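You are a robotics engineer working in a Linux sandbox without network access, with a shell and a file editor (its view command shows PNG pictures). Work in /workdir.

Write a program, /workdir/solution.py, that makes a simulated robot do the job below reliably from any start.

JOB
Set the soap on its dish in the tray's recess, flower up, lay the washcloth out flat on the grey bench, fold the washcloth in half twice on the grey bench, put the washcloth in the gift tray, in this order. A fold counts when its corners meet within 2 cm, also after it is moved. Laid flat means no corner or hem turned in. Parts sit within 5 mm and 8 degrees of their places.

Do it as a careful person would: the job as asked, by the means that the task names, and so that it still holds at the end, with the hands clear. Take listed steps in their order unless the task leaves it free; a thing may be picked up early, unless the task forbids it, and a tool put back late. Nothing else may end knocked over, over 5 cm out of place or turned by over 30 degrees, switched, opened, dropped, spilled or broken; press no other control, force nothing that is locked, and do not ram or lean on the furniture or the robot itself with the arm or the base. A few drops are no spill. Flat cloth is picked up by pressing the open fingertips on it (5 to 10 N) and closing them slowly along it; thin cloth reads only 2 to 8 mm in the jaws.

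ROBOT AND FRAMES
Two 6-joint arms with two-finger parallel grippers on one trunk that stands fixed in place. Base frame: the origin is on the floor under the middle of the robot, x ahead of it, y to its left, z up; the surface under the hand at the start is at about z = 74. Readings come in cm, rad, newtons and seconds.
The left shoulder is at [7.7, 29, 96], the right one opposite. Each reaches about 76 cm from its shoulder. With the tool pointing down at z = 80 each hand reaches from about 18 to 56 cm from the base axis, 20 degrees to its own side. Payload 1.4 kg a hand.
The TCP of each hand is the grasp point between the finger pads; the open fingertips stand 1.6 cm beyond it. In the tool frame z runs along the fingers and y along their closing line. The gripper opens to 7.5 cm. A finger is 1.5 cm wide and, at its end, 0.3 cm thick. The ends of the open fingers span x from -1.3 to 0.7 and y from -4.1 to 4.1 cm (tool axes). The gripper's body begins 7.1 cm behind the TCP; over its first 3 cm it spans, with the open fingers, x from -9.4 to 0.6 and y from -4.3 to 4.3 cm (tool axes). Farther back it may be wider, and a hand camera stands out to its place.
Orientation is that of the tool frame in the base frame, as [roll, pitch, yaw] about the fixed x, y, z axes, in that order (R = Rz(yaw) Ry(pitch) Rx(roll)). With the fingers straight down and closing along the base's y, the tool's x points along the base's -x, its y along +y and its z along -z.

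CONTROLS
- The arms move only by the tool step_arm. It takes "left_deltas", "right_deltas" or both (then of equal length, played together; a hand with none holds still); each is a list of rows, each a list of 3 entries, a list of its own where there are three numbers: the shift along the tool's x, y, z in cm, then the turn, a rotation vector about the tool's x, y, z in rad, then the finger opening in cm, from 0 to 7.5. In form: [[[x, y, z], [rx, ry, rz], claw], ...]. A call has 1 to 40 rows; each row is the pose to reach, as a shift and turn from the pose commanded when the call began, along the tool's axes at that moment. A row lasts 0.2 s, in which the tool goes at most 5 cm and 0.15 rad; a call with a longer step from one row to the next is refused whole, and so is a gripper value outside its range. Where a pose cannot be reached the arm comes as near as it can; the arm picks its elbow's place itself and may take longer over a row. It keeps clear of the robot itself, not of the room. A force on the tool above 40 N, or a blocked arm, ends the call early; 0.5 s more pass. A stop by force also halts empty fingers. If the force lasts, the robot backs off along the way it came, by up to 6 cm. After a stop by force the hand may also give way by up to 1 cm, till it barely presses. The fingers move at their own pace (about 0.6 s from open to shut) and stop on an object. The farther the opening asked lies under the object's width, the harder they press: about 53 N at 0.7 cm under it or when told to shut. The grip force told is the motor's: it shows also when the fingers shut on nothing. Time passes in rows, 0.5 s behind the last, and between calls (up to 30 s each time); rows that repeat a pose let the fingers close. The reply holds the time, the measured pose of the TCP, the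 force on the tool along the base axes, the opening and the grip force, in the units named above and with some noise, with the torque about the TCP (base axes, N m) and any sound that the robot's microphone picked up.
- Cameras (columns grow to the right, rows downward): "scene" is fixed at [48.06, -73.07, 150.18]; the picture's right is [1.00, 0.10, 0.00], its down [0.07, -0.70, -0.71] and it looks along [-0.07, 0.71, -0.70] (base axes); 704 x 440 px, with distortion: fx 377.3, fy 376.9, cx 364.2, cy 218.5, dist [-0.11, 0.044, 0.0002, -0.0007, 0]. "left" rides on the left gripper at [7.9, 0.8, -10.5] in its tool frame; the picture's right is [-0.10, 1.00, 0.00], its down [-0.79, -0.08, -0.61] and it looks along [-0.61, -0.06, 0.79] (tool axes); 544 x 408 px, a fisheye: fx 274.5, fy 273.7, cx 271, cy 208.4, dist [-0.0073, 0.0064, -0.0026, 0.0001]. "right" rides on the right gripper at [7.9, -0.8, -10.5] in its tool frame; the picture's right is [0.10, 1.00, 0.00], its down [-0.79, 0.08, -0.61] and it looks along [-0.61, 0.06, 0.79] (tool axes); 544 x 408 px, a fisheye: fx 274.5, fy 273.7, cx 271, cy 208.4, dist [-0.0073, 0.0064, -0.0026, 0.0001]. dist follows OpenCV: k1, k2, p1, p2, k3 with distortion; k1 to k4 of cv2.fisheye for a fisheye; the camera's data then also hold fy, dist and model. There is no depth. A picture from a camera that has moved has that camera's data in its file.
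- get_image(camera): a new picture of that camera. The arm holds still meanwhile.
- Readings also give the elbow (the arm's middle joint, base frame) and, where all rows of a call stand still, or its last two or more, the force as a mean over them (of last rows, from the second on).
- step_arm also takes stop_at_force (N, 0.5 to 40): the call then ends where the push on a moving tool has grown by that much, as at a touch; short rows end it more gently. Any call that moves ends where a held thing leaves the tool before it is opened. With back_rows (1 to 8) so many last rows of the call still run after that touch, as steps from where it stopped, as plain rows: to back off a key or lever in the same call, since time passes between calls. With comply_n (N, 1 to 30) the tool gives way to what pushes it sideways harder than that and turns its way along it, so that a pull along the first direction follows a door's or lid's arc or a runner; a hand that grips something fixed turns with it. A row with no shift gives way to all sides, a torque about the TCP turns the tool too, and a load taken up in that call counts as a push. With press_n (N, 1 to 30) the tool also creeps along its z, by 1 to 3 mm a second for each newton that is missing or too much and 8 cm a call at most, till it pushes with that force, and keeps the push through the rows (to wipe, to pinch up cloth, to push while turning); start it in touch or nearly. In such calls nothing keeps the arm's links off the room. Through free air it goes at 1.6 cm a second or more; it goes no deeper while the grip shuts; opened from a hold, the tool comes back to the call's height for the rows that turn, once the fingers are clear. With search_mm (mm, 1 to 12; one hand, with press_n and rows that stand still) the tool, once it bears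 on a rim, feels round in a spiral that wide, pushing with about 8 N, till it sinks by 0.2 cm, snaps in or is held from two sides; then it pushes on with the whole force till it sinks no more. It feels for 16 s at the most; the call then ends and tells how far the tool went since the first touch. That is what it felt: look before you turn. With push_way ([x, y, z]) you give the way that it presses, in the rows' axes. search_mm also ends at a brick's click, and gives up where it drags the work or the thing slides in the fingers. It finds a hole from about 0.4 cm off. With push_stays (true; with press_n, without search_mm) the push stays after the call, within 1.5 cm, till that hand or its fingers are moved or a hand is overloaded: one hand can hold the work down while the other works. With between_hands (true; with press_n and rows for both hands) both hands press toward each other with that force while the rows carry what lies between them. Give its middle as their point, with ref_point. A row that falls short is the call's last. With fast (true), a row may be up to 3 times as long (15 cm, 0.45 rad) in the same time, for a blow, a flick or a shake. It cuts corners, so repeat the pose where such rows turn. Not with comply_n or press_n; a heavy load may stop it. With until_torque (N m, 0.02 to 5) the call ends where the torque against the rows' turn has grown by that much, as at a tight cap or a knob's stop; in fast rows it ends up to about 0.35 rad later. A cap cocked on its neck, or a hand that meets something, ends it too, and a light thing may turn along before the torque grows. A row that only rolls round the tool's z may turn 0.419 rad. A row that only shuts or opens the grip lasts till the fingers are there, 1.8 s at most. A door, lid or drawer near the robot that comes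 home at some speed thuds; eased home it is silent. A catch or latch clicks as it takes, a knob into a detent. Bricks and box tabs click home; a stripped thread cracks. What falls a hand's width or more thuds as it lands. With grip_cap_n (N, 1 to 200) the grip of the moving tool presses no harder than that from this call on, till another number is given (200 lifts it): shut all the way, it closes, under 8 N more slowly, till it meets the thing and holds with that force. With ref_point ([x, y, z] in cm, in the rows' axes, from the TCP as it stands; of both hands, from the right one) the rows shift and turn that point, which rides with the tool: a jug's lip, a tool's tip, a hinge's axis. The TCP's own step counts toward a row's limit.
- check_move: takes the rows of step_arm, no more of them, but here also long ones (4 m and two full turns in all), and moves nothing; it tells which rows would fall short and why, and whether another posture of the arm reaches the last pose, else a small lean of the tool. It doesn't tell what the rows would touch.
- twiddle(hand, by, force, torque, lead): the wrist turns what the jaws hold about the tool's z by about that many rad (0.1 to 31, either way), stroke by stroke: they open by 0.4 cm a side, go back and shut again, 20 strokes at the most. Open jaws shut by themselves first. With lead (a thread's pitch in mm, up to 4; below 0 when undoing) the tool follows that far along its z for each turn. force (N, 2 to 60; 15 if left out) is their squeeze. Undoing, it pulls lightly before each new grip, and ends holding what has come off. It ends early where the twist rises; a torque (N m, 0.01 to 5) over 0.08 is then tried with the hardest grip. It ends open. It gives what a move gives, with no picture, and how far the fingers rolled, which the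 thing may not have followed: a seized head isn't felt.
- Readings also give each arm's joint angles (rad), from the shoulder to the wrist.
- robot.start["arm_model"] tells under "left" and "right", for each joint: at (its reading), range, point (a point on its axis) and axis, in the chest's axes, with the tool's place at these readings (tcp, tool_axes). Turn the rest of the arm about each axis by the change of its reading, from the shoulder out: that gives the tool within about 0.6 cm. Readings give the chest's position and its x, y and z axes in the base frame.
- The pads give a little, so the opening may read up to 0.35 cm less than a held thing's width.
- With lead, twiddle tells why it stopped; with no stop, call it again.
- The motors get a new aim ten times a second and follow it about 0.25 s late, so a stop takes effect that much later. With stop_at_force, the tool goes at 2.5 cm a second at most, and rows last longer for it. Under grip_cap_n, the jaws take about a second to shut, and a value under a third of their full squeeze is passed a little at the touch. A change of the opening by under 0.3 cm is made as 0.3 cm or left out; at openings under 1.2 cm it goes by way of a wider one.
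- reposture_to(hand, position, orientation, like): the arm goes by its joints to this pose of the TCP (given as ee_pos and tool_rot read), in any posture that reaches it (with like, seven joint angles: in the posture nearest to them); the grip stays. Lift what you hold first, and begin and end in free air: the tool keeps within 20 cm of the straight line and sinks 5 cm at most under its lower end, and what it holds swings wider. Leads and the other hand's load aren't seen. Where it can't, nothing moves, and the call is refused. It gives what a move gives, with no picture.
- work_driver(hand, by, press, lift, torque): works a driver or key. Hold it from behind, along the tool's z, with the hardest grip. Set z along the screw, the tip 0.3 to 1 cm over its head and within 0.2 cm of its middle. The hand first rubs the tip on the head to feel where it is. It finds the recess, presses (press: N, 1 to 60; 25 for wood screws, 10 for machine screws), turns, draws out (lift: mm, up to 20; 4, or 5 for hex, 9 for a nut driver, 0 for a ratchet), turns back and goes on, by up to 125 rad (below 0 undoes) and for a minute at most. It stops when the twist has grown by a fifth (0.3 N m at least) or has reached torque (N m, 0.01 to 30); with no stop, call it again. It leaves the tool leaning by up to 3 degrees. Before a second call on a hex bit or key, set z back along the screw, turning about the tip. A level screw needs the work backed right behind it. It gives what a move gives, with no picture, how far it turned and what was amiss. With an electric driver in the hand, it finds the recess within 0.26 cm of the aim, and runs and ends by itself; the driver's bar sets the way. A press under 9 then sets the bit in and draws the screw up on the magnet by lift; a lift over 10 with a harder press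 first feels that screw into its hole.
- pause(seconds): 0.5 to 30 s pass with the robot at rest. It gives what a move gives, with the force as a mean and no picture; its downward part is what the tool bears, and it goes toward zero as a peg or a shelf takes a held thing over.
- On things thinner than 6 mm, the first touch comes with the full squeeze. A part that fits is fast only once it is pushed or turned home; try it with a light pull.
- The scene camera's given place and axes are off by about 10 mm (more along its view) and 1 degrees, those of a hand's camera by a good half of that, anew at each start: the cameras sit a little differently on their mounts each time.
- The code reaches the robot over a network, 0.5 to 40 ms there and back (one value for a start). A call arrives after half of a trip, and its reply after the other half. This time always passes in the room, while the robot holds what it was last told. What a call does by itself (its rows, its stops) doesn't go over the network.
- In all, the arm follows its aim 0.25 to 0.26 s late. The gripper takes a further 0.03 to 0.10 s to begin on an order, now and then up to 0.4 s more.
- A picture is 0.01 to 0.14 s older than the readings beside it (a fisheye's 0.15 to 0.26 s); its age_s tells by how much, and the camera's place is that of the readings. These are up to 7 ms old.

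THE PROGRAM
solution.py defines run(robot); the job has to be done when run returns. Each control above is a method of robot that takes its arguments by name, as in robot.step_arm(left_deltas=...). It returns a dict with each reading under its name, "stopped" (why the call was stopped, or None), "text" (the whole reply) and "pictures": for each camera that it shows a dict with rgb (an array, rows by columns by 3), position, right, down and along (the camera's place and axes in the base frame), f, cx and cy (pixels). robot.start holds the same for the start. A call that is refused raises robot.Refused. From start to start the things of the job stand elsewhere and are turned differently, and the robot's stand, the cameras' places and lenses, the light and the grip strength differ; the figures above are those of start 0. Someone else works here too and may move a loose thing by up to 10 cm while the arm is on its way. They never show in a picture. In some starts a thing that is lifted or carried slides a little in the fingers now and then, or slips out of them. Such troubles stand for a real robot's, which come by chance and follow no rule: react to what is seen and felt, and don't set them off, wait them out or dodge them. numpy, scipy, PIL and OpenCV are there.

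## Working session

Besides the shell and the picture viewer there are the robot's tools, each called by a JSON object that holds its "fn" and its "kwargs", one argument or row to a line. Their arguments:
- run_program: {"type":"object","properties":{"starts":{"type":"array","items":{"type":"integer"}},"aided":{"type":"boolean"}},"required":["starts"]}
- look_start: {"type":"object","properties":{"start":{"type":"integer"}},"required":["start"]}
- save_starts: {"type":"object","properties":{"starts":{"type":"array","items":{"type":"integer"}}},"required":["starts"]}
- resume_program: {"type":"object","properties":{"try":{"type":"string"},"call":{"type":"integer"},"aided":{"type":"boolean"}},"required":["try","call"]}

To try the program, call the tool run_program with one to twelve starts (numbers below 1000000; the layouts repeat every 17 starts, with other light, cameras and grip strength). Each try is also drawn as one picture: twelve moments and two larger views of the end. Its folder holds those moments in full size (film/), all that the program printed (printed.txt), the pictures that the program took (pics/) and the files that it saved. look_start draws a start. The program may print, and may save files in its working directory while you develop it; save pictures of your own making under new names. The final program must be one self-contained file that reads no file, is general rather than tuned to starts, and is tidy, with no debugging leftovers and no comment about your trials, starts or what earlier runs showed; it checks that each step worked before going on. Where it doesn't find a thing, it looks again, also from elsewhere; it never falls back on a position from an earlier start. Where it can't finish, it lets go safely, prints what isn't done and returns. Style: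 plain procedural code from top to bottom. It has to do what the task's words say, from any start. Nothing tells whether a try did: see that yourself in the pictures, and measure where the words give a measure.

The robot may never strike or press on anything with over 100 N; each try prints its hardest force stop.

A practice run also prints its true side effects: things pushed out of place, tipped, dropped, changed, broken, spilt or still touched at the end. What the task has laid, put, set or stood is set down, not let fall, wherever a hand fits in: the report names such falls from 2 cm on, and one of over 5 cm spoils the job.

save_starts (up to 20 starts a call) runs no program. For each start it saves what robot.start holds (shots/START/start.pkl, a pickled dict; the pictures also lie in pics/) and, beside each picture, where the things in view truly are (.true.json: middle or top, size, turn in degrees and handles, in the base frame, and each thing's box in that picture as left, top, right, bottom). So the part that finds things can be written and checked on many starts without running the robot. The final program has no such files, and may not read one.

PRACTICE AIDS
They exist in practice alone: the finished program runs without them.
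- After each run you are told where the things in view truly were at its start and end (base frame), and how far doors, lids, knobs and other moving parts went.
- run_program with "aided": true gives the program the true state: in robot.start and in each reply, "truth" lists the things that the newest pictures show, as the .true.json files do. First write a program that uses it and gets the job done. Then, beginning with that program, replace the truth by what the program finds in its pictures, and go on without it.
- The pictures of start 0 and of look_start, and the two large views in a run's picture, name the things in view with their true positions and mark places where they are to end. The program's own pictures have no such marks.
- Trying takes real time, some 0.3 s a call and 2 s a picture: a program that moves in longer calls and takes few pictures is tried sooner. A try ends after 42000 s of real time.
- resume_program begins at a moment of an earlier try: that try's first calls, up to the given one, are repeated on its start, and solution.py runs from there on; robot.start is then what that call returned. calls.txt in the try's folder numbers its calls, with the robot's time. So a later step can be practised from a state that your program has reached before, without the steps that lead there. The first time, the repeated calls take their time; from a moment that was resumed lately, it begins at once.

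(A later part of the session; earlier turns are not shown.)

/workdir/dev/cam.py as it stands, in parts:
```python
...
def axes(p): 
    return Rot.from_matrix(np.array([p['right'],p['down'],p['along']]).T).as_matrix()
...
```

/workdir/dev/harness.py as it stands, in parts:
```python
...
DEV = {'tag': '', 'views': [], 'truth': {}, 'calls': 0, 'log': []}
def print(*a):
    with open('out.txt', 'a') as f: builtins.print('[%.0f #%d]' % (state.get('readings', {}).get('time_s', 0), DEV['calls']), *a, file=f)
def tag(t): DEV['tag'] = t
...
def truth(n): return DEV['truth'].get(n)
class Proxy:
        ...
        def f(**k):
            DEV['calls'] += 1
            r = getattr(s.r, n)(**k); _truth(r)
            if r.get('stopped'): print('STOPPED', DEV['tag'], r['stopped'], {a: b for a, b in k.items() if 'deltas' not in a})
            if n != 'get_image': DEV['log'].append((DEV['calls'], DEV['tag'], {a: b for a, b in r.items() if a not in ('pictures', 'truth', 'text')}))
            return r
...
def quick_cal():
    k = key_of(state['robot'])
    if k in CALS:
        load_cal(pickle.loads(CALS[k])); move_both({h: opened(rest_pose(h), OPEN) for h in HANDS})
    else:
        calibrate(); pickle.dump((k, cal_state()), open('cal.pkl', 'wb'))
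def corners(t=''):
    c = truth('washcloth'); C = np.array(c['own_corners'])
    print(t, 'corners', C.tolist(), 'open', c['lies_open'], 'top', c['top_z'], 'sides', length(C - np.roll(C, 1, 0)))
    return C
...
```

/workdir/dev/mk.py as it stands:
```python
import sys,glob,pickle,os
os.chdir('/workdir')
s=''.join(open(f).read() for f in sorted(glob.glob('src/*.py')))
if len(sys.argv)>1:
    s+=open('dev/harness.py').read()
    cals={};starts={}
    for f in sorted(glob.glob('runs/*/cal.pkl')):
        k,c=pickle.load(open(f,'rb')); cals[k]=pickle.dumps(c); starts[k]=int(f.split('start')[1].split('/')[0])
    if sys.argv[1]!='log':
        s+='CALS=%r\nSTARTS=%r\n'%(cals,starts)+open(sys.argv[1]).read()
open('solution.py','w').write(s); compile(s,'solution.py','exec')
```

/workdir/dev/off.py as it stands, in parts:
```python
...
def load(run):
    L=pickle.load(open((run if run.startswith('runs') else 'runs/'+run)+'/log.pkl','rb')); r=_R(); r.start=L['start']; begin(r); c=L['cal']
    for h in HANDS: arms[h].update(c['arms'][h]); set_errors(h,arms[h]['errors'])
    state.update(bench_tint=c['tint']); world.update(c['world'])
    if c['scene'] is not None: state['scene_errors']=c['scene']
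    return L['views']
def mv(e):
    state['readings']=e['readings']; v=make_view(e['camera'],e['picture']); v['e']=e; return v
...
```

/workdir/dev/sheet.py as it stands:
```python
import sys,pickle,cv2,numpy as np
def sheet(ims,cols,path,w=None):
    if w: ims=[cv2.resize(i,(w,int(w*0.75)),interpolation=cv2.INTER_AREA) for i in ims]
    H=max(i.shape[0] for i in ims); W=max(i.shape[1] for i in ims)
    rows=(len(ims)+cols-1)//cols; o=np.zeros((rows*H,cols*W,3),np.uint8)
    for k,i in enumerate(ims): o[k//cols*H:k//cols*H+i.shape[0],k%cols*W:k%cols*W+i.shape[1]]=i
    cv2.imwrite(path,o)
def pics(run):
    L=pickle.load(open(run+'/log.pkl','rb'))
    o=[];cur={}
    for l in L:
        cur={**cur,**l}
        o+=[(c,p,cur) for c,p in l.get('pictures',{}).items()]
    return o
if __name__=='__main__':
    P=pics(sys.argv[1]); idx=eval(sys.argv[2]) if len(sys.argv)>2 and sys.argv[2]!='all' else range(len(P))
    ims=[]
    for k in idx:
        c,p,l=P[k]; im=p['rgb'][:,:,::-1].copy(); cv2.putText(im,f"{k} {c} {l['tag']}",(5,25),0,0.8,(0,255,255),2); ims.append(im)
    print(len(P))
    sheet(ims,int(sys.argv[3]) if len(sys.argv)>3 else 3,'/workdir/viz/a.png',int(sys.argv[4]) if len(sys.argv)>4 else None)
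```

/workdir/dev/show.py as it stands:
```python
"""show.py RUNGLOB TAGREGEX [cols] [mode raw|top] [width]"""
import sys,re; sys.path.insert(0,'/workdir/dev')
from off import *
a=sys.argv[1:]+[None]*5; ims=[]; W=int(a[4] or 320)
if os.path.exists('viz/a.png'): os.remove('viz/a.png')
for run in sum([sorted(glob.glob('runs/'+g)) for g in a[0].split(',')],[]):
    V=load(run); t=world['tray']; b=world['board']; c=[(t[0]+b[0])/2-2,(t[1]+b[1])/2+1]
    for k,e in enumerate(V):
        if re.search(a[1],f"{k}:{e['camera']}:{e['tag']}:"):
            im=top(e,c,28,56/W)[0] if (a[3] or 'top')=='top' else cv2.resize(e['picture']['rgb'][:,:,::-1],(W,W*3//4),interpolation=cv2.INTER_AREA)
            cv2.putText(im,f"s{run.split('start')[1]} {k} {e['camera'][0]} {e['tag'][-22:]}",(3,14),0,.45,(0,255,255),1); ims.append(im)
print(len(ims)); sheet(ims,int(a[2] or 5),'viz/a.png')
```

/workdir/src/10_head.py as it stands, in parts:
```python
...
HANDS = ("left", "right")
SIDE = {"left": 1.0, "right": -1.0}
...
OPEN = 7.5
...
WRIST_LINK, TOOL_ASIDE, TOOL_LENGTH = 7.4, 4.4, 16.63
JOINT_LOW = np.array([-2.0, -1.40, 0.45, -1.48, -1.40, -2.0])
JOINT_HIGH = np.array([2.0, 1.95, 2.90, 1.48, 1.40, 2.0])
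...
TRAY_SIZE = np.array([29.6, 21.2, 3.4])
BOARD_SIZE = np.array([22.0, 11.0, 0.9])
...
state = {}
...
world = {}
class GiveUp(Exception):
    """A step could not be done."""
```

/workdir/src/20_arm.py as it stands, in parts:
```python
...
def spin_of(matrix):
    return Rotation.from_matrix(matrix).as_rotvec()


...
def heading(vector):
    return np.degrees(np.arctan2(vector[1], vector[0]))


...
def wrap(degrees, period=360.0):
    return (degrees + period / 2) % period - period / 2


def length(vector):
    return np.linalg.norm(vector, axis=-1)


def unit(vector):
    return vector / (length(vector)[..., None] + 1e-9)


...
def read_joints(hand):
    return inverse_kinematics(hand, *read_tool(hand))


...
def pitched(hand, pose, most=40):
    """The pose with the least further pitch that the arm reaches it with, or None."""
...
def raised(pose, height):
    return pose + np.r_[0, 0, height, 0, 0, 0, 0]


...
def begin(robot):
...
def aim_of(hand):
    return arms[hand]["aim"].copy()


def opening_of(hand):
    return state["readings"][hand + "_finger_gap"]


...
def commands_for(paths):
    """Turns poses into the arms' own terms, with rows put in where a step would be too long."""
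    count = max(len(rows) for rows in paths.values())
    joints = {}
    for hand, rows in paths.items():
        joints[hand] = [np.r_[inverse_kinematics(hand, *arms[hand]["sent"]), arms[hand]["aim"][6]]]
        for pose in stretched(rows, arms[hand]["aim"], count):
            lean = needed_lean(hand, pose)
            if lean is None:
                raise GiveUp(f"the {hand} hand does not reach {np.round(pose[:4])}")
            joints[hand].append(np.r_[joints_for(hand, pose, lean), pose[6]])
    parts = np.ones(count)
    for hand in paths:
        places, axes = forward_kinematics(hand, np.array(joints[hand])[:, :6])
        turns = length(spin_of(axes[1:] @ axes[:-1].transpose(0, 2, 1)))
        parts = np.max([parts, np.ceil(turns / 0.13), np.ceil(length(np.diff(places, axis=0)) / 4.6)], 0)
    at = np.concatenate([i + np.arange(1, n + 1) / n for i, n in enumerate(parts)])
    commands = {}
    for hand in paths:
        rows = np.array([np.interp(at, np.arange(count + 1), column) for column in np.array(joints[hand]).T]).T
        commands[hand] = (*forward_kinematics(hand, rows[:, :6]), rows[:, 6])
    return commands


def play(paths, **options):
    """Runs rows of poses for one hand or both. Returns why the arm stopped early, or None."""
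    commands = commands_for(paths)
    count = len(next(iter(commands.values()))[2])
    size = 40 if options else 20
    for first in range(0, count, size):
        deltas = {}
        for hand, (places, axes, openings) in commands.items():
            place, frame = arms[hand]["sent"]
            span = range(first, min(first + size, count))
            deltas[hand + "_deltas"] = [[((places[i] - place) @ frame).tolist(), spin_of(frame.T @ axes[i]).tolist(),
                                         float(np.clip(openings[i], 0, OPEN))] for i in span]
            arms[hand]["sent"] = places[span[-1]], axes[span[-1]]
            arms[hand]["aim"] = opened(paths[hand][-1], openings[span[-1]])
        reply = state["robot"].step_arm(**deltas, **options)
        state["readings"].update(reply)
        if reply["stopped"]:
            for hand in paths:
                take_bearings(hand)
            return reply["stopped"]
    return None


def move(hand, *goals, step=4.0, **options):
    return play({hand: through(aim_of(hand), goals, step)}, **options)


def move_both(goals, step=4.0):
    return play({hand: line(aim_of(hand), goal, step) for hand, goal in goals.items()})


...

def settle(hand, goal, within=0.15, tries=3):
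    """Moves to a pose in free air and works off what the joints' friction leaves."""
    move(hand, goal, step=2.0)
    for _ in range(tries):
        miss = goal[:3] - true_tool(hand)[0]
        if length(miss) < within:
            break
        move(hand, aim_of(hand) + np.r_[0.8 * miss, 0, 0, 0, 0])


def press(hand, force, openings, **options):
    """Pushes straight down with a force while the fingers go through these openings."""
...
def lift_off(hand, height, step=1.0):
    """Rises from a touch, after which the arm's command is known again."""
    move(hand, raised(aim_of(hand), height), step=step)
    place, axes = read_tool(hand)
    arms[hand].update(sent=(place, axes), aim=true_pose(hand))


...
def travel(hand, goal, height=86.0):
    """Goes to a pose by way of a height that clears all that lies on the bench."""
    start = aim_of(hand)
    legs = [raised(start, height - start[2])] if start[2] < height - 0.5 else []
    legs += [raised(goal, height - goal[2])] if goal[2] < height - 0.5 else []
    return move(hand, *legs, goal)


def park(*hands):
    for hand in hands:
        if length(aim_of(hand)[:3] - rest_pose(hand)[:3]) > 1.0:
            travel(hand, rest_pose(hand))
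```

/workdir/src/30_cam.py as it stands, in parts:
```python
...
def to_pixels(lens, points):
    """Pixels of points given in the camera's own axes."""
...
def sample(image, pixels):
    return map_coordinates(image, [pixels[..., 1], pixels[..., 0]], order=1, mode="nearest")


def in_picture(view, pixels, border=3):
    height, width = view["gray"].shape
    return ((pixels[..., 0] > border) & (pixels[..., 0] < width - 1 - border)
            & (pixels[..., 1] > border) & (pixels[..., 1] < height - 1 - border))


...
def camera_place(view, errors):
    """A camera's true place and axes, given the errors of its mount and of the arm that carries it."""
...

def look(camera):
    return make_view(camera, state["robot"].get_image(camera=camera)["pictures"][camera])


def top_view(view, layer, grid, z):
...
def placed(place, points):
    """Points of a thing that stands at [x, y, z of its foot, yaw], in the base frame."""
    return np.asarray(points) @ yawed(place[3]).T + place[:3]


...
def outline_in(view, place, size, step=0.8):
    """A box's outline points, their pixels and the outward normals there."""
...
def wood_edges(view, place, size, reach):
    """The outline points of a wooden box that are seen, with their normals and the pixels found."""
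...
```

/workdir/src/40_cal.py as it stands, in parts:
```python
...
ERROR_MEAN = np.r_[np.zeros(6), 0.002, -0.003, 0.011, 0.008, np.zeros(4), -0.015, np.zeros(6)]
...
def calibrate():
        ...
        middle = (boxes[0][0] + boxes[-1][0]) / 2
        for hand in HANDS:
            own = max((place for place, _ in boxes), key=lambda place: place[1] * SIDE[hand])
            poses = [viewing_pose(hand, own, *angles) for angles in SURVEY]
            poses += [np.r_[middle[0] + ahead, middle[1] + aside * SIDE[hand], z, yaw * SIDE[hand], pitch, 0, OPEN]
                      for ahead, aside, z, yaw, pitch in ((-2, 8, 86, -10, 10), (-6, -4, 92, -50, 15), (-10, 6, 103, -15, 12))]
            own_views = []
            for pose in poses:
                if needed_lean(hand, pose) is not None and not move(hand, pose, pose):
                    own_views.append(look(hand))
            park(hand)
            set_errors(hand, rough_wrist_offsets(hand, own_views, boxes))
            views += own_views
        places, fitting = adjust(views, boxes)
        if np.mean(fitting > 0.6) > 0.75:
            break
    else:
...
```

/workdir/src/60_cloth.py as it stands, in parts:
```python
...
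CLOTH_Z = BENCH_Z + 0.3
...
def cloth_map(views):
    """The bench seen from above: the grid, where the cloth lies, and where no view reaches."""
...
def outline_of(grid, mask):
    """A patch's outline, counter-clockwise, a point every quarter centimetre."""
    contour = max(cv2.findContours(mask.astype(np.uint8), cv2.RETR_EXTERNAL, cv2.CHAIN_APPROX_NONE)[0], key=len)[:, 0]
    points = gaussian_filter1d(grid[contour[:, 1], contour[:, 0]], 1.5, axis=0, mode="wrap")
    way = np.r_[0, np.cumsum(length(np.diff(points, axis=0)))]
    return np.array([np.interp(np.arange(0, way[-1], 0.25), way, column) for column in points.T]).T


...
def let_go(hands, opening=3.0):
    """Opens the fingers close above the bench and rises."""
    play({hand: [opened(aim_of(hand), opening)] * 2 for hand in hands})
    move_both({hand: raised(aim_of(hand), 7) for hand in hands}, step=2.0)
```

```bash
cd /workdir && python3 - <<'E'
import sys,itertools; sys.path.insert(0,'/workdir/dev')
from off import *
c5=None
E=load('006_start0'); begin(state['robot']); T=E[0]['truth']
L=pickle.load(open('runs/006_start0/log.pkl','rb'))['log']
boxes=[(np.r_[T[k]['centre'][:2],74,T[k]['yaw']],z) for k,z in(('wooden gift tray',TRAY_SIZE),('dish board',BOARD_SIZE))]
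for e in E[2:13]:
    h=e['camera']; v=mv(e); q0=v['joints'].copy()
    w=cv2.GaussianBlur(v['wood'].astype(np.float32),(0,0),3); O=[(placed(p,P),n) for p,z in boxes for P,_,n in [outline_in(v,p,z,1.0)]]
    er=ERROR_MEAN.copy(); er[3]=np.radians(6.2 if h=='left' else -2.9); er[4]=np.radians(.9)
    def cam(d): return camera_place(dict(v,joints=q0+d),er)
    def sc(d):
        eye,fr=cam(d); t=0
        for P,n in O:
            q=to_pixels(v,(P-eye)@fr); t+=(sample(w,q-5*n)-sample(w,q+5*n))@in_picture(v,q)
        return t
    b=max((np.radians([0,a,c,d-a-c,0,0]) for a in range(-12,13,3) for c in range(-15,16,3) for d in range(-24,25,3)),key=sc)
    for reach in (20,12,8,5,3):
        v['eye'],v['frame']=cam(b); Ed=[wood_edges(v,p,z,reach) for p,z in boxes]
        def ms(d):
            eye,fr=cam(d); return np.concatenate([((to_pixels(v,(placed(p,P)-eye)@fr)-f)*n).sum(1) for (p,_),(P,n,f) in zip(boxes,Ed)]+[d*5])
        r=least_squares(ms,b,loss='cauchy',f_scale=reach/3); b=r.x
    print(h[0],e['call'],np.degrees(b).round(1),(np.abs(r.fun)<1.5).mean().round(2),len(r.fun),q0,e['readings'][h+'_joint angles'])
E
```

```text
l 5 [-1.3 -8.6 18.8 -6.3  1.2  1.4] 0.99 76 [ 0.03  0.87  0.67  1.34 -0.    0.  ] [-0.024, 0.869, 0.0, 0.672, 1.342, 1.573, 0.002]
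l 8 [ -0.4  -0.8 -13.2   5.7   0.    0.4] 1.0 44 [ 0.09  0.42  1.7   0.64 -0.03  0.44] [-0.086, 0.417, 0.0, 1.705, 0.635, 1.539, 0.436]
l 10 [  0.1 -12.   31.4 -10.6  -0.5   0.2] 0.98 51 [ 0.02  1.19  0.42  1.24 -0.    0.01] [-0.024, 1.192, 0.0, 0.422, 1.236, 1.569, 0.007]
l 12 [ 0.4  2.1 -6.5  7.   0.3 -0.2] 1.0 98 [-0.04  0.51  1.67  0.58  0.04 -0.43] [0.044, 0.511, 0.0, 1.669, 0.581, 1.614, -0.428]
l 14 [ 1.  -4.3 17.2 -1.2  0.1 -0.8] 0.98 51 [-0.02  1.09  0.49  1.2  -0.14 -1.28] [0.017, 1.091, 0.0, 0.492, 1.204, 1.431, -1.281]
r 20 [  0.7   5.6 -13.4   3.1  -1.   -1.2] 1.0 86 [-0.01  0.93  0.55  1.49 -0.   -0.01] [-0.01, 0.934, 0.0, 0.55, 1.491, 1.573, 0.007]
r 22 [ 1.4 -5.2 12.3 -8.1 -0.9 -2.2] 0.99 117 [-0.01  1.1   0.47  1.41  0.13  1.29] [-0.012, 1.103, 0.0, 0.468, 1.417, 1.438, -1.286]
r 24 [ 1.1  2.7  3.2 -0.5 -1.1 -1.6] 0.94 176 [ 0.04  0.47  1.63  0.66 -0.03  0.44] [0.044, 0.466, 0.0, 1.634, 0.658, 1.6, -0.44]
r 26 [ 1.4  0.6 -8.  -3.  -2.8 -1.8] 0.9 69 [-0.02  1.21  0.41  1.32 -0.    0.01] [-0.017, 1.203, 0.0, 0.417, 1.316, 1.573, -0.009]
r 28 [ 0.   1.8  7.4 -2.  -0.2 -0.2] 1.0 103 [-0.08  0.55  1.58  0.59  0.04 -0.43] [-0.084, 0.552, 0.0, 1.58, 0.592, 1.529, 0.426]
r 30 [-1.5  0.3 -7.2 -2.1  1.2  1.2] 1.0 87 [-0.02  1.14  0.41  1.45 -0.14 -1.28] [-0.021, 1.136, 0.0, 0.417, 1.45, 1.707, 1.281]
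```

```bash
cd /workdir && python3 - <<'E'
p='src/10_head.py'; s=open(p).read()
s=s.replace('-1.40, 0.45,','-1.40, 0.75,'); open(p,'w').write(s)
p='src/20_arm.py'; s=open(p).read()
s=s.replace('''        parts = np.max([parts, np.ceil(turns / 0.13), np.ceil(length(np.diff(places, axis=0)) / 4.6)], 0)
''','''        bends = np.abs(np.diff(joints[hand], axis=0))[:, :6].max(1)
        parts = np.ceil(np.max([parts, turns / 0.13, bends / 0.16, length(np.diff(places, axis=0)) / 4.6], 0))
''')
s=s.replace('''[[((places[i] - place) @ frame).tolist(), spin_of(frame.T @ axes[i]).tolist(),
                                         float(np.clip(openings[i], 0, OPEN))] for i in span]''','''[[((places[i] - place) @ frame).round(2).tolist(),
                                         spin_of(frame.T @ axes[i]).round(4).tolist(),
                                         float(openings[i].clip(0, OPEN).round(2))] for i in span]''')
s=s.replace('''def settle(''','''def come_to_rest(hand):
    for _ in range(4):
        before = read_joints(hand)
        state["readings"].update(state["robot"].pause(seconds=0.5))
        if np.abs(read_joints(hand) - before).max() < 0.02:
            break


def settle(''')
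open(p,'w').write(s)
p='src/30_cam.py'; s=open(p).read()
s=s.replace('''def look(camera):
''','''def look(camera):
    if camera != "scene":
        come_to_rest(camera)
''')
open(p,'w').write(s)
p='src/40_cal.py'; s=open(p).read()
s=s.replace('move(hand, pose, pose)','move(hand, pose)'); open(p,'w').write(s)
E
cat > dev/cx.py <<'E'
START = int(os.getcwd().split('start')[-1]) if 'start' in os.getcwd() else -1
def P(xy, z, yaw, pitch=0, op=0): return np.r_[xy[0], xy[1], z, yaw, pitch, 0, op]
def snap(t, *cams):
    tag(t); v=[look(c) for c in cams or ['scene']]; return v
def inward(mask_grid, p, r=4):
    g, m, _ = mask_grid; q = g[m]; q = q[length(q - p[:2]) < r]; return unit(q.mean(0) - p[:2])
PV = [0]
def pinch(hand, place, yaw, opening=3.5, force=7):
    pose = pitched(hand, np.r_[place[:2], CLOTH_Z, yaw, 0, 0, opening])
    if pose is None: raise GiveUp('no reach')
    travel(hand, raised(pose, 4), height=82)
    settle(hand, raised(pose, 1.0), within=0.25, tries=2)
    t0 = state['readings']['time_s']
    shut = [list(np.arange(opening - 0.5, 0, -0.5)), list(np.arange(opening - 0.5, 1.4, -0.5)), list(np.arange(opening - 1, 1.4, -1.0)), []][PV[0]]
    press(hand, force, [opening] * 8 + shut + [0] * 3)
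    t1 = state['readings']['time_s']
    lift_off(hand, 2.0)
    print('pinch', DEV['tag'], hand[0], 'v', PV[0], 'pitch', pose[4], 'dt %.1f' % (t1 - t0), opening_of(hand), state['readings'][hand + '_finger_force'])
    return opening_of(hand) > 0.12
def both(x, y, z, w, yl, yr, step=2.5, pitch=0): move_both({'left': P([x, y + w / 2], z, yl, pitch), 'right': P([x, y - w / 2], z, yr, pitch)}, step)
def spread():
    t, b = world['tray'], world['board']; yc = (t[1] + b[1]) / 2 + 2.5
    front = truth('grey bench')['top'][0] - 40
    v = snap('heap'); C = np.array(truth('washcloth')['own_corners']); A = C[2]; u = inward(cloth_map(v), A)
    pinch('right', A[:2] + 2.5 * u, wrap(heading(u), 180))
    x0 = max(front + 14, 42); yw = aim_of('right')[3]
    move('right', P([x0, yc], 95, yw), P([x0, yc + 12], 116, 50), step=3)
    move('right', P([x0, yc + 11], 111, 50), P([x0, yc - 14], 88, 70), P([x0, yc - 19], 86, 70), step=2.5)
    move('left', P([x0 + 4, yc + 17], 96, -10, 0, OPEN))
    v = snap('kite', 'left'); C = np.array(truth('washcloth')['own_corners'])
    g, m, _ = cloth_map(v); o = outline_of(g, m); i = length(o - C[0, :2]).argmin()
    E = max([o[(i + 28) % len(o)], o[(i - 28) % len(o)]], key=lambda p: p[0])
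    d = unit(E - C[0, :2]); n = np.array([-d[1], d[0]]); n *= np.sign(n @ (g[m].mean(0) - E))
    pinch('left', E + 1.5 * n, wrap(heading(n), 180))
    W = 30.5
    both(x0, yc, 100, W - 2, 0, 60); both(front + 2 if front > 25 else 30, yc, 101, W, 0, 60)
    xe = min(front + 28, 58)
    both(xe - 5, yc, 82, W, 0, 45); both(xe, yc, 77, W, 0, 45)
    move('left', raised(aim_of('left'), -1.5)); let_go(['left'])
    move('left', P([xe - 12, yc + 8], 98, -20, 0, OPEN))
    v = snap('offset', 'left'); C = np.array(truth('washcloth')['own_corners'])
    k = min((1, 3), key=lambda k: C[k, 0]); D = C[k]; u = inward(cloth_map(v), D)
    pinch('left', D[:2] + 2.5 * u, wrap(heading(u), 180))
    W = 24.5
    both(48, yc, 104, W - 1, -20, 30); both(front + 37 if front > 25 else 62, yc, 104, W, -20, 30)
    xe = max(front + 4, 29)
    both(xe + 6, yc, 80, W, -20, 30); both(xe, yc, 75.2, W, -20, 30)
    let_go(HANDS); park(*HANDS)
    snap('flat'); return corners('flat')
def named(C):
    o = np.argsort(C[:, 0]); n, f = o[:2], o[2:]; n = n[np.argsort(-C[n, 1])]; f = f[np.argsort(-C[f, 1])]
    return n, f
def arc(a, b, n=14, rise=0.45, low=0.8):
    d = length(b[:2] - a[:2]); rows = []
    for t in np.arange(1, n + 1) / n:
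        s = (1 - np.cos(np.pi * t)) / 2; p = a + (b - a) * (0.5 * s + 0.5 * t); p[2] = a[2] + (b[2] - a[2]) * t + rise * d * min(np.sin(np.pi * t), 1); rows.append(p)
    return rows
E
cat > dev/c2x.py <<'E'
def exp(robot):
    quick_cal()
    k = [3, 20, 37, 54, 9, 26, 43, 60, 10, 27, 0].index(START); PV[0] = [1, 2, 0, 3, 1, 2, 0, 3, 1, 2, 1][k]
    C = spread(); n, f = named(C); m = C[:, :2].mean(0)
    ex = unit(C[f, :2].mean(0) - C[n, :2].mean(0)); ey = np.array([-ex[1], ex[0]]); yaw = heading(ex)
    ins = [1.2, 2.0][k % 2]; tag('f1')
    goal = {}
    for h, a, b in zip(HANDS, f, n):
        pinch(h, C[a, :2] - ins * ex - SIDE[h] * 2.2 * ey, yaw, 3.0)
        goal[h] = P(C[b, :2] + ins * ex - SIDE[h] * 2.0 * ey, 75.6, yaw, 0)
    play({h: arc(aim_of(h), goal[h], 20, 0.33) for h in HANDS})
    snap('f1held', 'scene'); let_go(HANDS); park('right'); move('left', P(m + [4, 4], 100, 0, 0, OPEN))
    snap('f1', 'left'); C2 = corners('f1'); print('F1', ins, (C2[f, :2] - C2[n, :2]).tolist())
    near = C2[n, :2]; var = k % 3; tag('f2')
    a, b = near[0] + 6.8 * ex, near[1] + 6.8 * ex
    if var == 0: pinch('left', a - 1.2 * ey, yaw, 4.0); e = 1.2
    if var == 1: pinch('left', a - 2.2 * ey, yaw, 3.5); e = 2.2
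    if var == 2: pinch('left', a - 1.2 * ey, yaw - 90, 3.0); e = 1.2
    g = aim_of('left'); g[:2] = b + e * ey; g[2] = 76.2
    play({'left': arc(aim_of('left'), g, 20, 0.3)})
    snap('f2held', 'scene'); let_go(['left']); move('left', P(m + [4, -4], 96, -20, 0, OPEN))
    snap('f2', 'left'); C3 = corners('f2'); print('F2', var, (C3[:, :2] - C3[n[1], :2]).tolist())
E
cat dev/cx.py dev/c2x.py > dev/c2.py; python3 dev/mk.py dev/c2.py
```

```text
(no output)
```

{"fn": "run_program", "kwargs": {
  "starts": [3,20,37,54,9,26,43,60,0],
  "aided": true
}}

```text
start 3: the program ran to its end; ended at 162 s after 70 calls; force stops 0; side effects: none; picture: runs/007_start3/film.png
truly, at the start (base frame, cm): wooden gift tray middle [47.1, -32.5, 75.7], turned 165.0 degrees; soap dish middle [45.6, 32.5, 76.1], turned -3.0 degrees; round soap middle [30.7, 21.0, 75.2], turned -85.0 degrees; washcloth middle [42.7, -4.7, 76.4], its own corners [[45.6, 1.1, 74.3], [36.8, -4.0, 74.3], [39.1, -19.0, 75.8], [48.8, 1.6, 74.3]], 31% lying open; grey bench top [63.5, -3.5, 74.0], turned -90.0 degrees; gift tray top [51.2, -33.6, 74.6], turned 165.0 degrees; dish board middle [45.3, 27.5, 74.4], turned -93.0 degrees
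truly, at the end (base frame, cm): wooden gift tray middle [47.1, -32.5, 75.7], turned 165.0 degrees; soap dish middle [45.6, 32.5, 76.1], turned -3.0 degrees; round soap middle [30.7, 21.0, 75.2], turned -85.0 degrees; washcloth middle [31.8, -9.1, 75.2], its own corners [[24.2, -17.4, 74.3], [25.7, -16.2, 75.9], [26.2, -14.4, 74.3], [21.5, -13.4, 74.4]], 31% lying open; grey bench top [63.5, -3.5, 74.0], turned -90.0 degrees; gift tray top [51.2, -33.6, 74.6], turned 165.0 degrees; dish board middle [45.3, 27.5, 74.4], turned -93.0 degrees

start 20: the program ran to its end; ended at 163 s after 97 calls; force stops 0; side effects: none; picture: runs/007_start20/film.png
truly, at the start (base frame, cm): wooden gift tray middle [47.1, -32.5, 75.7], turned 165.0 degrees; soap dish middle [45.6, 32.5, 76.1], turned -3.0 degrees; round soap middle [30.7, 21.0, 75.2], turned -85.0 degrees; washcloth middle [42.7, -4.7, 76.4], its own corners [[45.6, 1.1, 74.3], [36.8, -4.0, 74.3], [39.1, -19.0, 75.8], [48.8, 1.6, 74.3]], 31% lying open; grey bench top [63.5, -3.5, 74.0], turned -90.0 degrees; gift tray top [51.2, -33.6, 74.6], turned 165.0 degrees; dish board middle [45.3, 27.5, 74.4], turned -93.0 degrees
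truly, at the end (base frame, cm): wooden gift tray middle [47.1, -32.5, 75.7], turned 165.0 degrees; soap dish middle [45.6, 32.5, 76.1], turned -3.0 degrees; round soap middle [30.7, 21.0, 75.2], turned -85.0 degrees; washcloth middle [46.8, -11.3, 75.0], its own corners [[54.0, -5.9, 74.3], [42.1, -9.5, 74.3], [26.4, -13.8, 75.1], [51.1, -12.9, 74.2]], 42% lying open; grey bench top [63.5, -3.5, 74.0], turned -90.0 degrees; gift tray top [51.2, -33.6, 74.6], turned 165.0 degrees; dish board middle [45.3, 27.5, 74.4], turned -93.0 degrees

start 37: the program ran to its end; ended at 178 s after 107 calls; force stops 0; side effects: face cloth is still touched; picture: runs/007_start37/film.png
truly, at the start (base frame, cm): wooden gift tray middle [47.1, -32.5, 75.7], turned 165.0 degrees; soap dish middle [45.6, 32.5, 76.1], turned -3.0 degrees; round soap middle [30.7, 21.0, 75.2], turned -85.0 degrees; washcloth middle [42.7, -4.7, 76.4], its own corners [[45.6, 1.1, 74.3], [36.8, -4.0, 74.3], [39.1, -19.0, 75.8], [48.8, 1.6, 74.3]], 31% lying open; grey bench top [63.5, -3.5, 74.0], turned -90.0 degrees; gift tray top [51.2, -33.6, 74.6], turned 165.0 degrees; dish board middle [45.3, 27.5, 74.4], turned -93.0 degrees
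truly, at the end (base frame, cm): wooden gift tray middle [47.1, -32.5, 75.7], turned 165.0 degrees; soap dish middle [45.6, 32.5, 76.1], turned -3.0 degrees; round soap middle [30.7, 21.0, 75.2], turned -85.0 degrees; washcloth middle [47.6, -10.4, 75.0], its own corners [[52.2, -4.2, 74.2], [44.4, -10.9, 74.3], [27.3, -12.6, 76.1], [54.1, -15.2, 74.2]], 41% lying open; grey bench top [63.5, -3.5, 74.0], turned -90.0 degrees; gift tray top [51.2, -33.6, 74.6], turned 165.0 degrees; dish board middle [45.3, 27.5, 74.4], turned -93.0 degrees

start 54: the program ran to its end; ended at 153 s after 96 calls; force stops 0; side effects: none; picture: runs/007_start54/film.png
truly, at the start (base frame, cm): wooden gift tray middle [47.1, -32.5, 75.7], turned 165.0 degrees; soap dish middle [45.6, 32.5, 76.1], turned -3.0 degrees; round soap middle [30.7, 21.0, 75.2], turned -85.0 degrees; washcloth middle [42.7, -4.7, 76.4], its own corners [[45.6, 1.1, 74.3], [36.8, -4.0, 74.3], [39.1, -19.0, 75.8], [48.8, 1.6, 74.3]], 31% lying open; grey bench top [63.5, -3.5, 74.0], turned -90.0 degrees; gift tray top [51.2, -33.6, 74.6], turned 165.0 degrees; dish board middle [45.3, 27.5, 74.4], turned -93.0 degrees
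truly, at the end (base frame, cm): wooden gift tray middle [47.1, -32.5, 75.7], turned 165.0 degrees; soap dish middle [45.6, 32.5, 76.1], turned -3.0 degrees; round soap middle [30.7, 21.0, 75.2], turned -85.0 degrees; washcloth middle [46.7, -11.2, 75.1], its own corners [[58.5, 2.3, 74.3], [50.4, -18.5, 74.3], [27.4, -14.3, 76.7], [49.5, -15.0, 74.3]], 43% lying open; grey bench top [63.5, -3.5, 74.0], turned -90.0 degrees; gift tray top [51.2, -33.6, 74.6], turned 165.0 degrees; dish board middle [45.3, 27.5, 74.4], turned -93.0 degrees

start 9: the program ran to its end; ended at 102 s after 47 calls; force stops 0; side effects: face cloth is still touched; picture: runs/007_start9/film.png
truly, at the start (base frame, cm): wooden gift tray middle [42.6, -36.1, 75.7], turned 179.0 degrees; soap dish middle [43.1, 32.7, 76.1], turned 10.0 degrees; round soap middle [27.8, 26.9, 75.2], turned 105.0 degrees; washcloth middle [42.6, -4.8, 76.5], its own corners [[45.6, 1.1, 74.3], [36.8, -4.0, 74.3], [39.0, -20.2, 74.3], [48.5, 1.4, 74.3]], 31% lying open; grey bench top [63.5, -3.5, 74.0], turned -90.0 degrees; gift tray top [46.8, -36.1, 74.6], turned 179.0 degrees; dish board middle [44.0, 27.7, 74.4], turned -80.0 degrees
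truly, at the end (base frame, cm): wooden gift tray middle [42.6, -36.1, 75.7], turned 179.0 degrees; soap dish middle [43.1, 32.7, 76.1], turned 10.0 degrees; round soap middle [27.8, 26.9, 75.2], turned 105.0 degrees; washcloth middle [47.9, -11.4, 75.3], its own corners [[51.4, -7.3, 74.2], [45.5, -13.0, 74.3], [28.3, -15.0, 76.4], [50.4, -16.0, 74.5]], 35% lying open; grey bench top [63.5, -3.5, 74.0], turned -90.0 degrees; gift tray top [46.8, -36.1, 74.6], turned 179.0 degrees; dish board middle [44.0, 27.7, 74.4], turned -80.0 degrees

start 26: the program ran to its end; ended at 166 s after 97 calls; force stops 0; side effects: none; picture: runs/007_start26/film.png
truly, at the start (base frame, cm): wooden gift tray middle [42.6, -36.1, 75.7], turned 179.0 degrees; soap dish middle [43.1, 32.7, 76.1], turned 10.0 degrees; round soap middle [27.8, 26.9, 75.2], turned 105.0 degrees; washcloth middle [42.6, -4.8, 76.5], its own corners [[45.6, 1.1, 74.3], [36.8, -4.0, 74.3], [39.0, -20.2, 74.3], [48.5, 1.4, 74.3]], 31% lying open; grey bench top [63.5, -3.5, 74.0], turned -90.0 degrees; gift tray top [46.8, -36.1, 74.6], turned 179.0 degrees; dish board middle [44.0, 27.7, 74.4], turned -80.0 degrees
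truly, at the end (base frame, cm): wooden gift tray middle [42.6, -36.1, 75.7], turned 179.0 degrees; soap dish middle [43.1, 32.7, 76.1], turned 10.0 degrees; round soap middle [27.8, 26.9, 75.2], turned 105.0 degrees; washcloth middle [48.2, -12.2, 75.3], its own corners [[57.0, -2.6, 74.3], [47.9, -11.6, 74.3], [26.9, -14.3, 75.3], [49.8, -16.9, 74.4]], 42% lying open; grey bench top [63.5, -3.5, 74.0], turned -90.0 degrees; gift tray top [46.8, -36.1, 74.6], turned 179.0 degrees; dish board middle [44.0, 27.7, 74.4], turned -80.0 degrees

start 43: the program ran to its end; ended at 235 s after 128 calls; force stops 0; side effects: none; picture: runs/007_start43/film.png
truly, at the start (base frame, cm): wooden gift tray middle [42.6, -36.1, 75.7], turned 179.0 degrees; soap dish middle [43.1, 32.7, 76.1], turned 10.0 degrees; round soap middle [27.8, 26.9, 75.2], turned 105.0 degrees; washcloth middle [42.6, -4.8, 76.5], its own corners [[45.6, 1.1, 74.3], [36.8, -4.0, 74.3], [39.0, -20.2, 74.3], [48.5, 1.4, 74.3]], 31% lying open; grey bench top [63.5, -3.5, 74.0], turned -90.0 degrees; gift tray top [46.8, -36.1, 74.6], turned 179.0 degrees; dish board middle [44.0, 27.7, 74.4], turned -80.0 degrees
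truly, at the end (base frame, cm): wooden gift tray middle [42.6, -36.1, 75.7], turned 179.0 degrees; soap dish middle [43.1, 32.7, 76.1], turned 10.0 degrees; round soap middle [27.8, 26.9, 75.2], turned 105.0 degrees; washcloth middle [32.6, -7.7, 75.4], its own corners [[26.9, -17.1, 75.6], [26.0, -2.7, 76.1], [27.4, -14.8, 75.1], [21.8, -13.1, 74.4]], 31% lying open; grey bench top [63.5, -3.5, 74.0], turned -90.0 degrees; gift tray top [46.8, -36.1, 74.6], turned 179.0 degrees; dish board middle [44.0, 27.7, 74.4], turned -80.0 degrees

start 60: the program ran to its end; ended at 217 s after 130 calls; force stops 0; side effects: none; picture: runs/007_start60/film.png
truly, at the start (base frame, cm): wooden gift tray middle [42.6, -36.1, 75.7], turned 179.0 degrees; soap dish middle [43.1, 32.7, 76.1], turned 10.0 degrees; round soap middle [27.8, 26.9, 75.2], turned 105.0 degrees; washcloth middle [42.6, -4.8, 76.5], its own corners [[45.6, 1.1, 74.3], [36.8, -4.0, 74.3], [39.0, -20.2, 74.3], [48.5, 1.4, 74.3]], 31% lying open; grey bench top [63.5, -3.5, 74.0], turned -90.0 degrees; gift tray top [46.8, -36.1, 74.6], turned 179.0 degrees; dish board middle [44.0, 27.7, 74.4], turned -80.0 degrees
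truly, at the end (base frame, cm): wooden gift tray middle [42.6, -36.1, 75.7], turned 179.0 degrees; soap dish middle [43.1, 32.7, 76.1], turned 10.0 degrees; round soap middle [27.8, 26.9, 75.2], turned 105.0 degrees; washcloth middle [31.8, -7.9, 75.4], its own corners [[24.0, -18.2, 74.3], [34.7, 2.1, 75.5], [26.8, -15.9, 74.3], [22.4, -13.9, 74.3]], 31% lying open; grey bench top [63.5, -3.5, 74.0], turned -90.0 degrees; gift tray top [46.8, -36.1, 74.6], turned 179.0 degrees; dish board middle [44.0, 27.7, 74.4], turned -80.0 degrees

start 0: the program ran to its end; ended at 240 s after 127 calls; force stops 0; side effects: none; picture: runs/007_start0/film.png
truly, at the start (base frame, cm): wooden gift tray middle [55.9, -31.4, 75.7], turned 173.0 degrees; soap dish middle [54.0, 34.5, 76.1], turned -3.0 degrees; round soap middle [48.8, 8.3, 75.2], turned -11.0 degrees; washcloth middle [52.7, -4.7, 76.4], its own corners [[55.6, 1.1, 74.3], [46.8, -4.0, 74.3], [49.0, -19.6, 75.3], [58.9, 1.4, 74.3]], 31% lying open; grey bench top [73.5, -3.5, 74.0], turned -90.0 degrees; gift tray top [60.1, -31.9, 74.6], turned 173.0 degrees; dish board middle [53.7, 29.5, 74.4], turned -93.0 degrees
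truly, at the end (base frame, cm): wooden gift tray middle [55.9, -31.4, 75.7], turned 173.0 degrees; soap dish middle [54.0, 34.5, 76.1], turned -3.0 degrees; round soap middle [49.3, 9.0, 75.2], turned -13.0 degrees; washcloth middle [40.9, -6.6, 75.6], its own corners [[38.8, -0.3, 77.9], [42.1, -6.9, 78.4], [38.6, -13.3, 74.4], [29.7, -11.0, 71.9]], 26% lying open; grey bench top [73.5, -3.5, 74.0], turned -90.0 degrees; gift tray top [60.1, -31.9, 74.6], turned 173.0 degrees; dish board middle [53.7, 29.5, 74.4], turned -93.0 degrees
```

```bash
cd /workdir; for s in 3 20 37 54 9 26 43 60 0; do echo == $s; grep -E 'pinch|STOP|flat|F1|F2|GiveUp:' runs/007_start$s/out.txt | sed -e 's/pinch //; s/pitch //; s/the commanded.*//; s/.*flat corners.*open/open/; s/^\[[0-9]* /[/; s/sides.*//' | python3 -c "
import sys,re
print(re.sub(r'(\d\.\d\d)\d+',r'\1',' | '.join(l.strip() for l in sys.stdin)))"; done
```

```text
== 3
[#6] heap r v 1 0.0 dt 8.8 0.56 9.2 | [#15] kite l v 1 4.0 dt 13.7 0.59 19.8 | [#30] offset l v 1 0.0 dt 9.1 0.45 6.0 | open 0.97 top 75.0 | [#44] f1 l v 1 12.0 dt 8.8 0.24 52.8 | [#50] f1 r v 1 12.0 dt 3.5 0.35 52.4 | [#58] F1 1.2 [[-2.19, -0.80], [-4.5, 1.20]] | [#63] f2 l v 1 0.0 dt 13.5 0.77 22.8 | [#70] F2 0 [[-2.0, -2.99], [-0.5, -1.79], [0.0, 0.0], [-4.69, 1.0]]
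== 20
[#64] heap r v 2 0.0 dt 8.5 0.59 5.8 | [#73] kite l v 2 0.0 dt 13.1 0.47 12.2 | [#88] offset l v 2 0.0 dt 3.5 0.0 38.6 | open 0.42 top 77.1 | pinch(h, C[a, :2] - ins * ex - SIDE[h] * 2.2 * ey, yaw, 3.0) | File "solution.py", line 852, in pinch | <run_path>.GiveUp: no reach
== 37
[#65] heap r v 0 0.0 dt 5.3 0.4 52.5 | [#75] kite l v 0 0.0 dt 9.8 0.38 52.5 | [#90] offset l v 0 0.0 dt 5.9 0.0 41.1 | open 0.43 top 77.5 | [#104] f1 l v 0 34.0 dt 5.5 0.34 52.8 | pinch(h, C[a, :2] - ins * ex - SIDE[h] * 2.2 * ey, yaw, 3.0) | File "solution.py", line 854, in pinch | <run_path>.GiveUp: the right hand does not reach [69. -4. 60.  9.]
== 54
[#64] heap r v 3 0.0 dt 7.5 0.36 53.2 | [#73] kite l v 3 0.0 dt 3.6 0.32 53.1 | [#87] STOPPED offset stopped in row 2 (left hand): the held thing left the tool; | [#87] offset l v 3 0.0 dt 3.5 0.0 33.4 | open 0.43 top 77.7 | pinch(h, C[a, :2] - ins * ex - SIDE[h] * 2.2 * ey, yaw, 3.0) | File "solution.py", line 852, in pinch | <run_path>.GiveUp: no reach
== 9
[#6] heap r v 1 0.0 dt 8.6 0.56 7.8 | [#16] kite l v 1 0.0 dt 9.1 0.56 9.4 | [#31] offset l v 1 0.0 dt 8.5 0.33 55.9 | [#32] STOPPED offset stopped in row 11 (left hand): the held thing left the tool; | open 0.39 top 77.9 | [#44] f1 l v 1 40.0 dt 4.6 0.4 55.9 | pinch(h, C[a, :2] - ins * ex - SIDE[h] * 2.2 * ey, yaw, 3.0) | File "solution.py", line 854, in pinch | <run_path>.GiveUp: the right hand does not reach [67. -4. 55. 13.]
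== 26
[#64] heap r v 2 0.0 dt 13.0 0.6 7.3 | [#74] kite l v 2 0.0 dt 8.6 0.34 56.6 | [#88] offset l v 2 0.0 dt 8.6 0.0 0.1 | open 0.42 top 77.3 | pinch(h, C[a, :2] - ins * ex - SIDE[h] * 2.2 * ey, yaw, 3.0) | File "solution.py", line 852, in pinch | <run_path>.GiveUp: no reach
== 43
[#64] heap r v 0 0.0 dt 9.1 0.4 56.0 | [#75] kite l v 0 0.0 dt 9.7 0.48 10.6 | [#90] offset l v 0 0.0 dt 9.0 0.4 18.1 | open 0.96 top 75.8 | [#104] f1 l v 0 12.0 dt 8.5 0.4 7.0 | [#109] f1 r v 0 10.0 dt 9.3 0.4 15.5 | [#117] F1 1.2 [[-0.69, -0.20], [-5.60, 1.5]] | [#121] f2 l v 0 0.0 dt 9.8 0.4 55.9 | [#128] F2 0 [[-0.5, -2.30], [-1.39, 12.10], [0.0, 0.0], [-5.59, 1.70]]
== 60
[#65] heap r v 3 0.0 dt 4.0 0.4 56.1 | [#76] kite l v 3 0.0 dt 3.6 0.33 55.9 | [#91] offset l v 3 0.0 dt 7.5 0.35 19.1 | open 0.96 top 75.8 | [#105] f1 l v 3 10.0 dt 7.8 0.42 17.0 | [#110] f1 r v 3 8.0 dt 3.0 0.24 55.8 | [#118] F1 2.0 [[-3.30, -0.19], [-4.0, 2.40]] | [#123] f2 l v 3 0.0 dt 7.6 0.46 15.6 | [#130] F2 1 [[-2.80, -2.29], [7.90, 18.0], [0.0, 0.0], [-4.40, 2.0]]
== 0
[#64] heap r v 1 0.0 dt 4.0 0.36 53.3 | [#73] kite l v 1 14.0 dt 8.6 0.66 11.4 | [#88] offset l v 1 0.0 dt 9.1 0.48 7.0 | open 0.97 top 76.9 | [#102] f1 l v 1 26.0 dt 8.4 0.43 7.8 | [#107] f1 r v 1 36.0 dt 4.2 0.22 53.1 | [#115] F1 1.2 [[2.59, -0.09], [-1.40, 1.39]] | [#120] f2 l v 1 0.0 dt 8.6 0.69 15.8 | [#127] F2 1 [[0.19, 13.0], [3.5, 6.4], [0.0, 0.0], [-8.90, 2.30]]
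```

```bash
cd /workdir
python3 dev/show.py '007_start3,007_start43,007_start60,007_start0' ':(flat|f1held|f1|f2held|f2):' 5 top 300
```

```text
20
```

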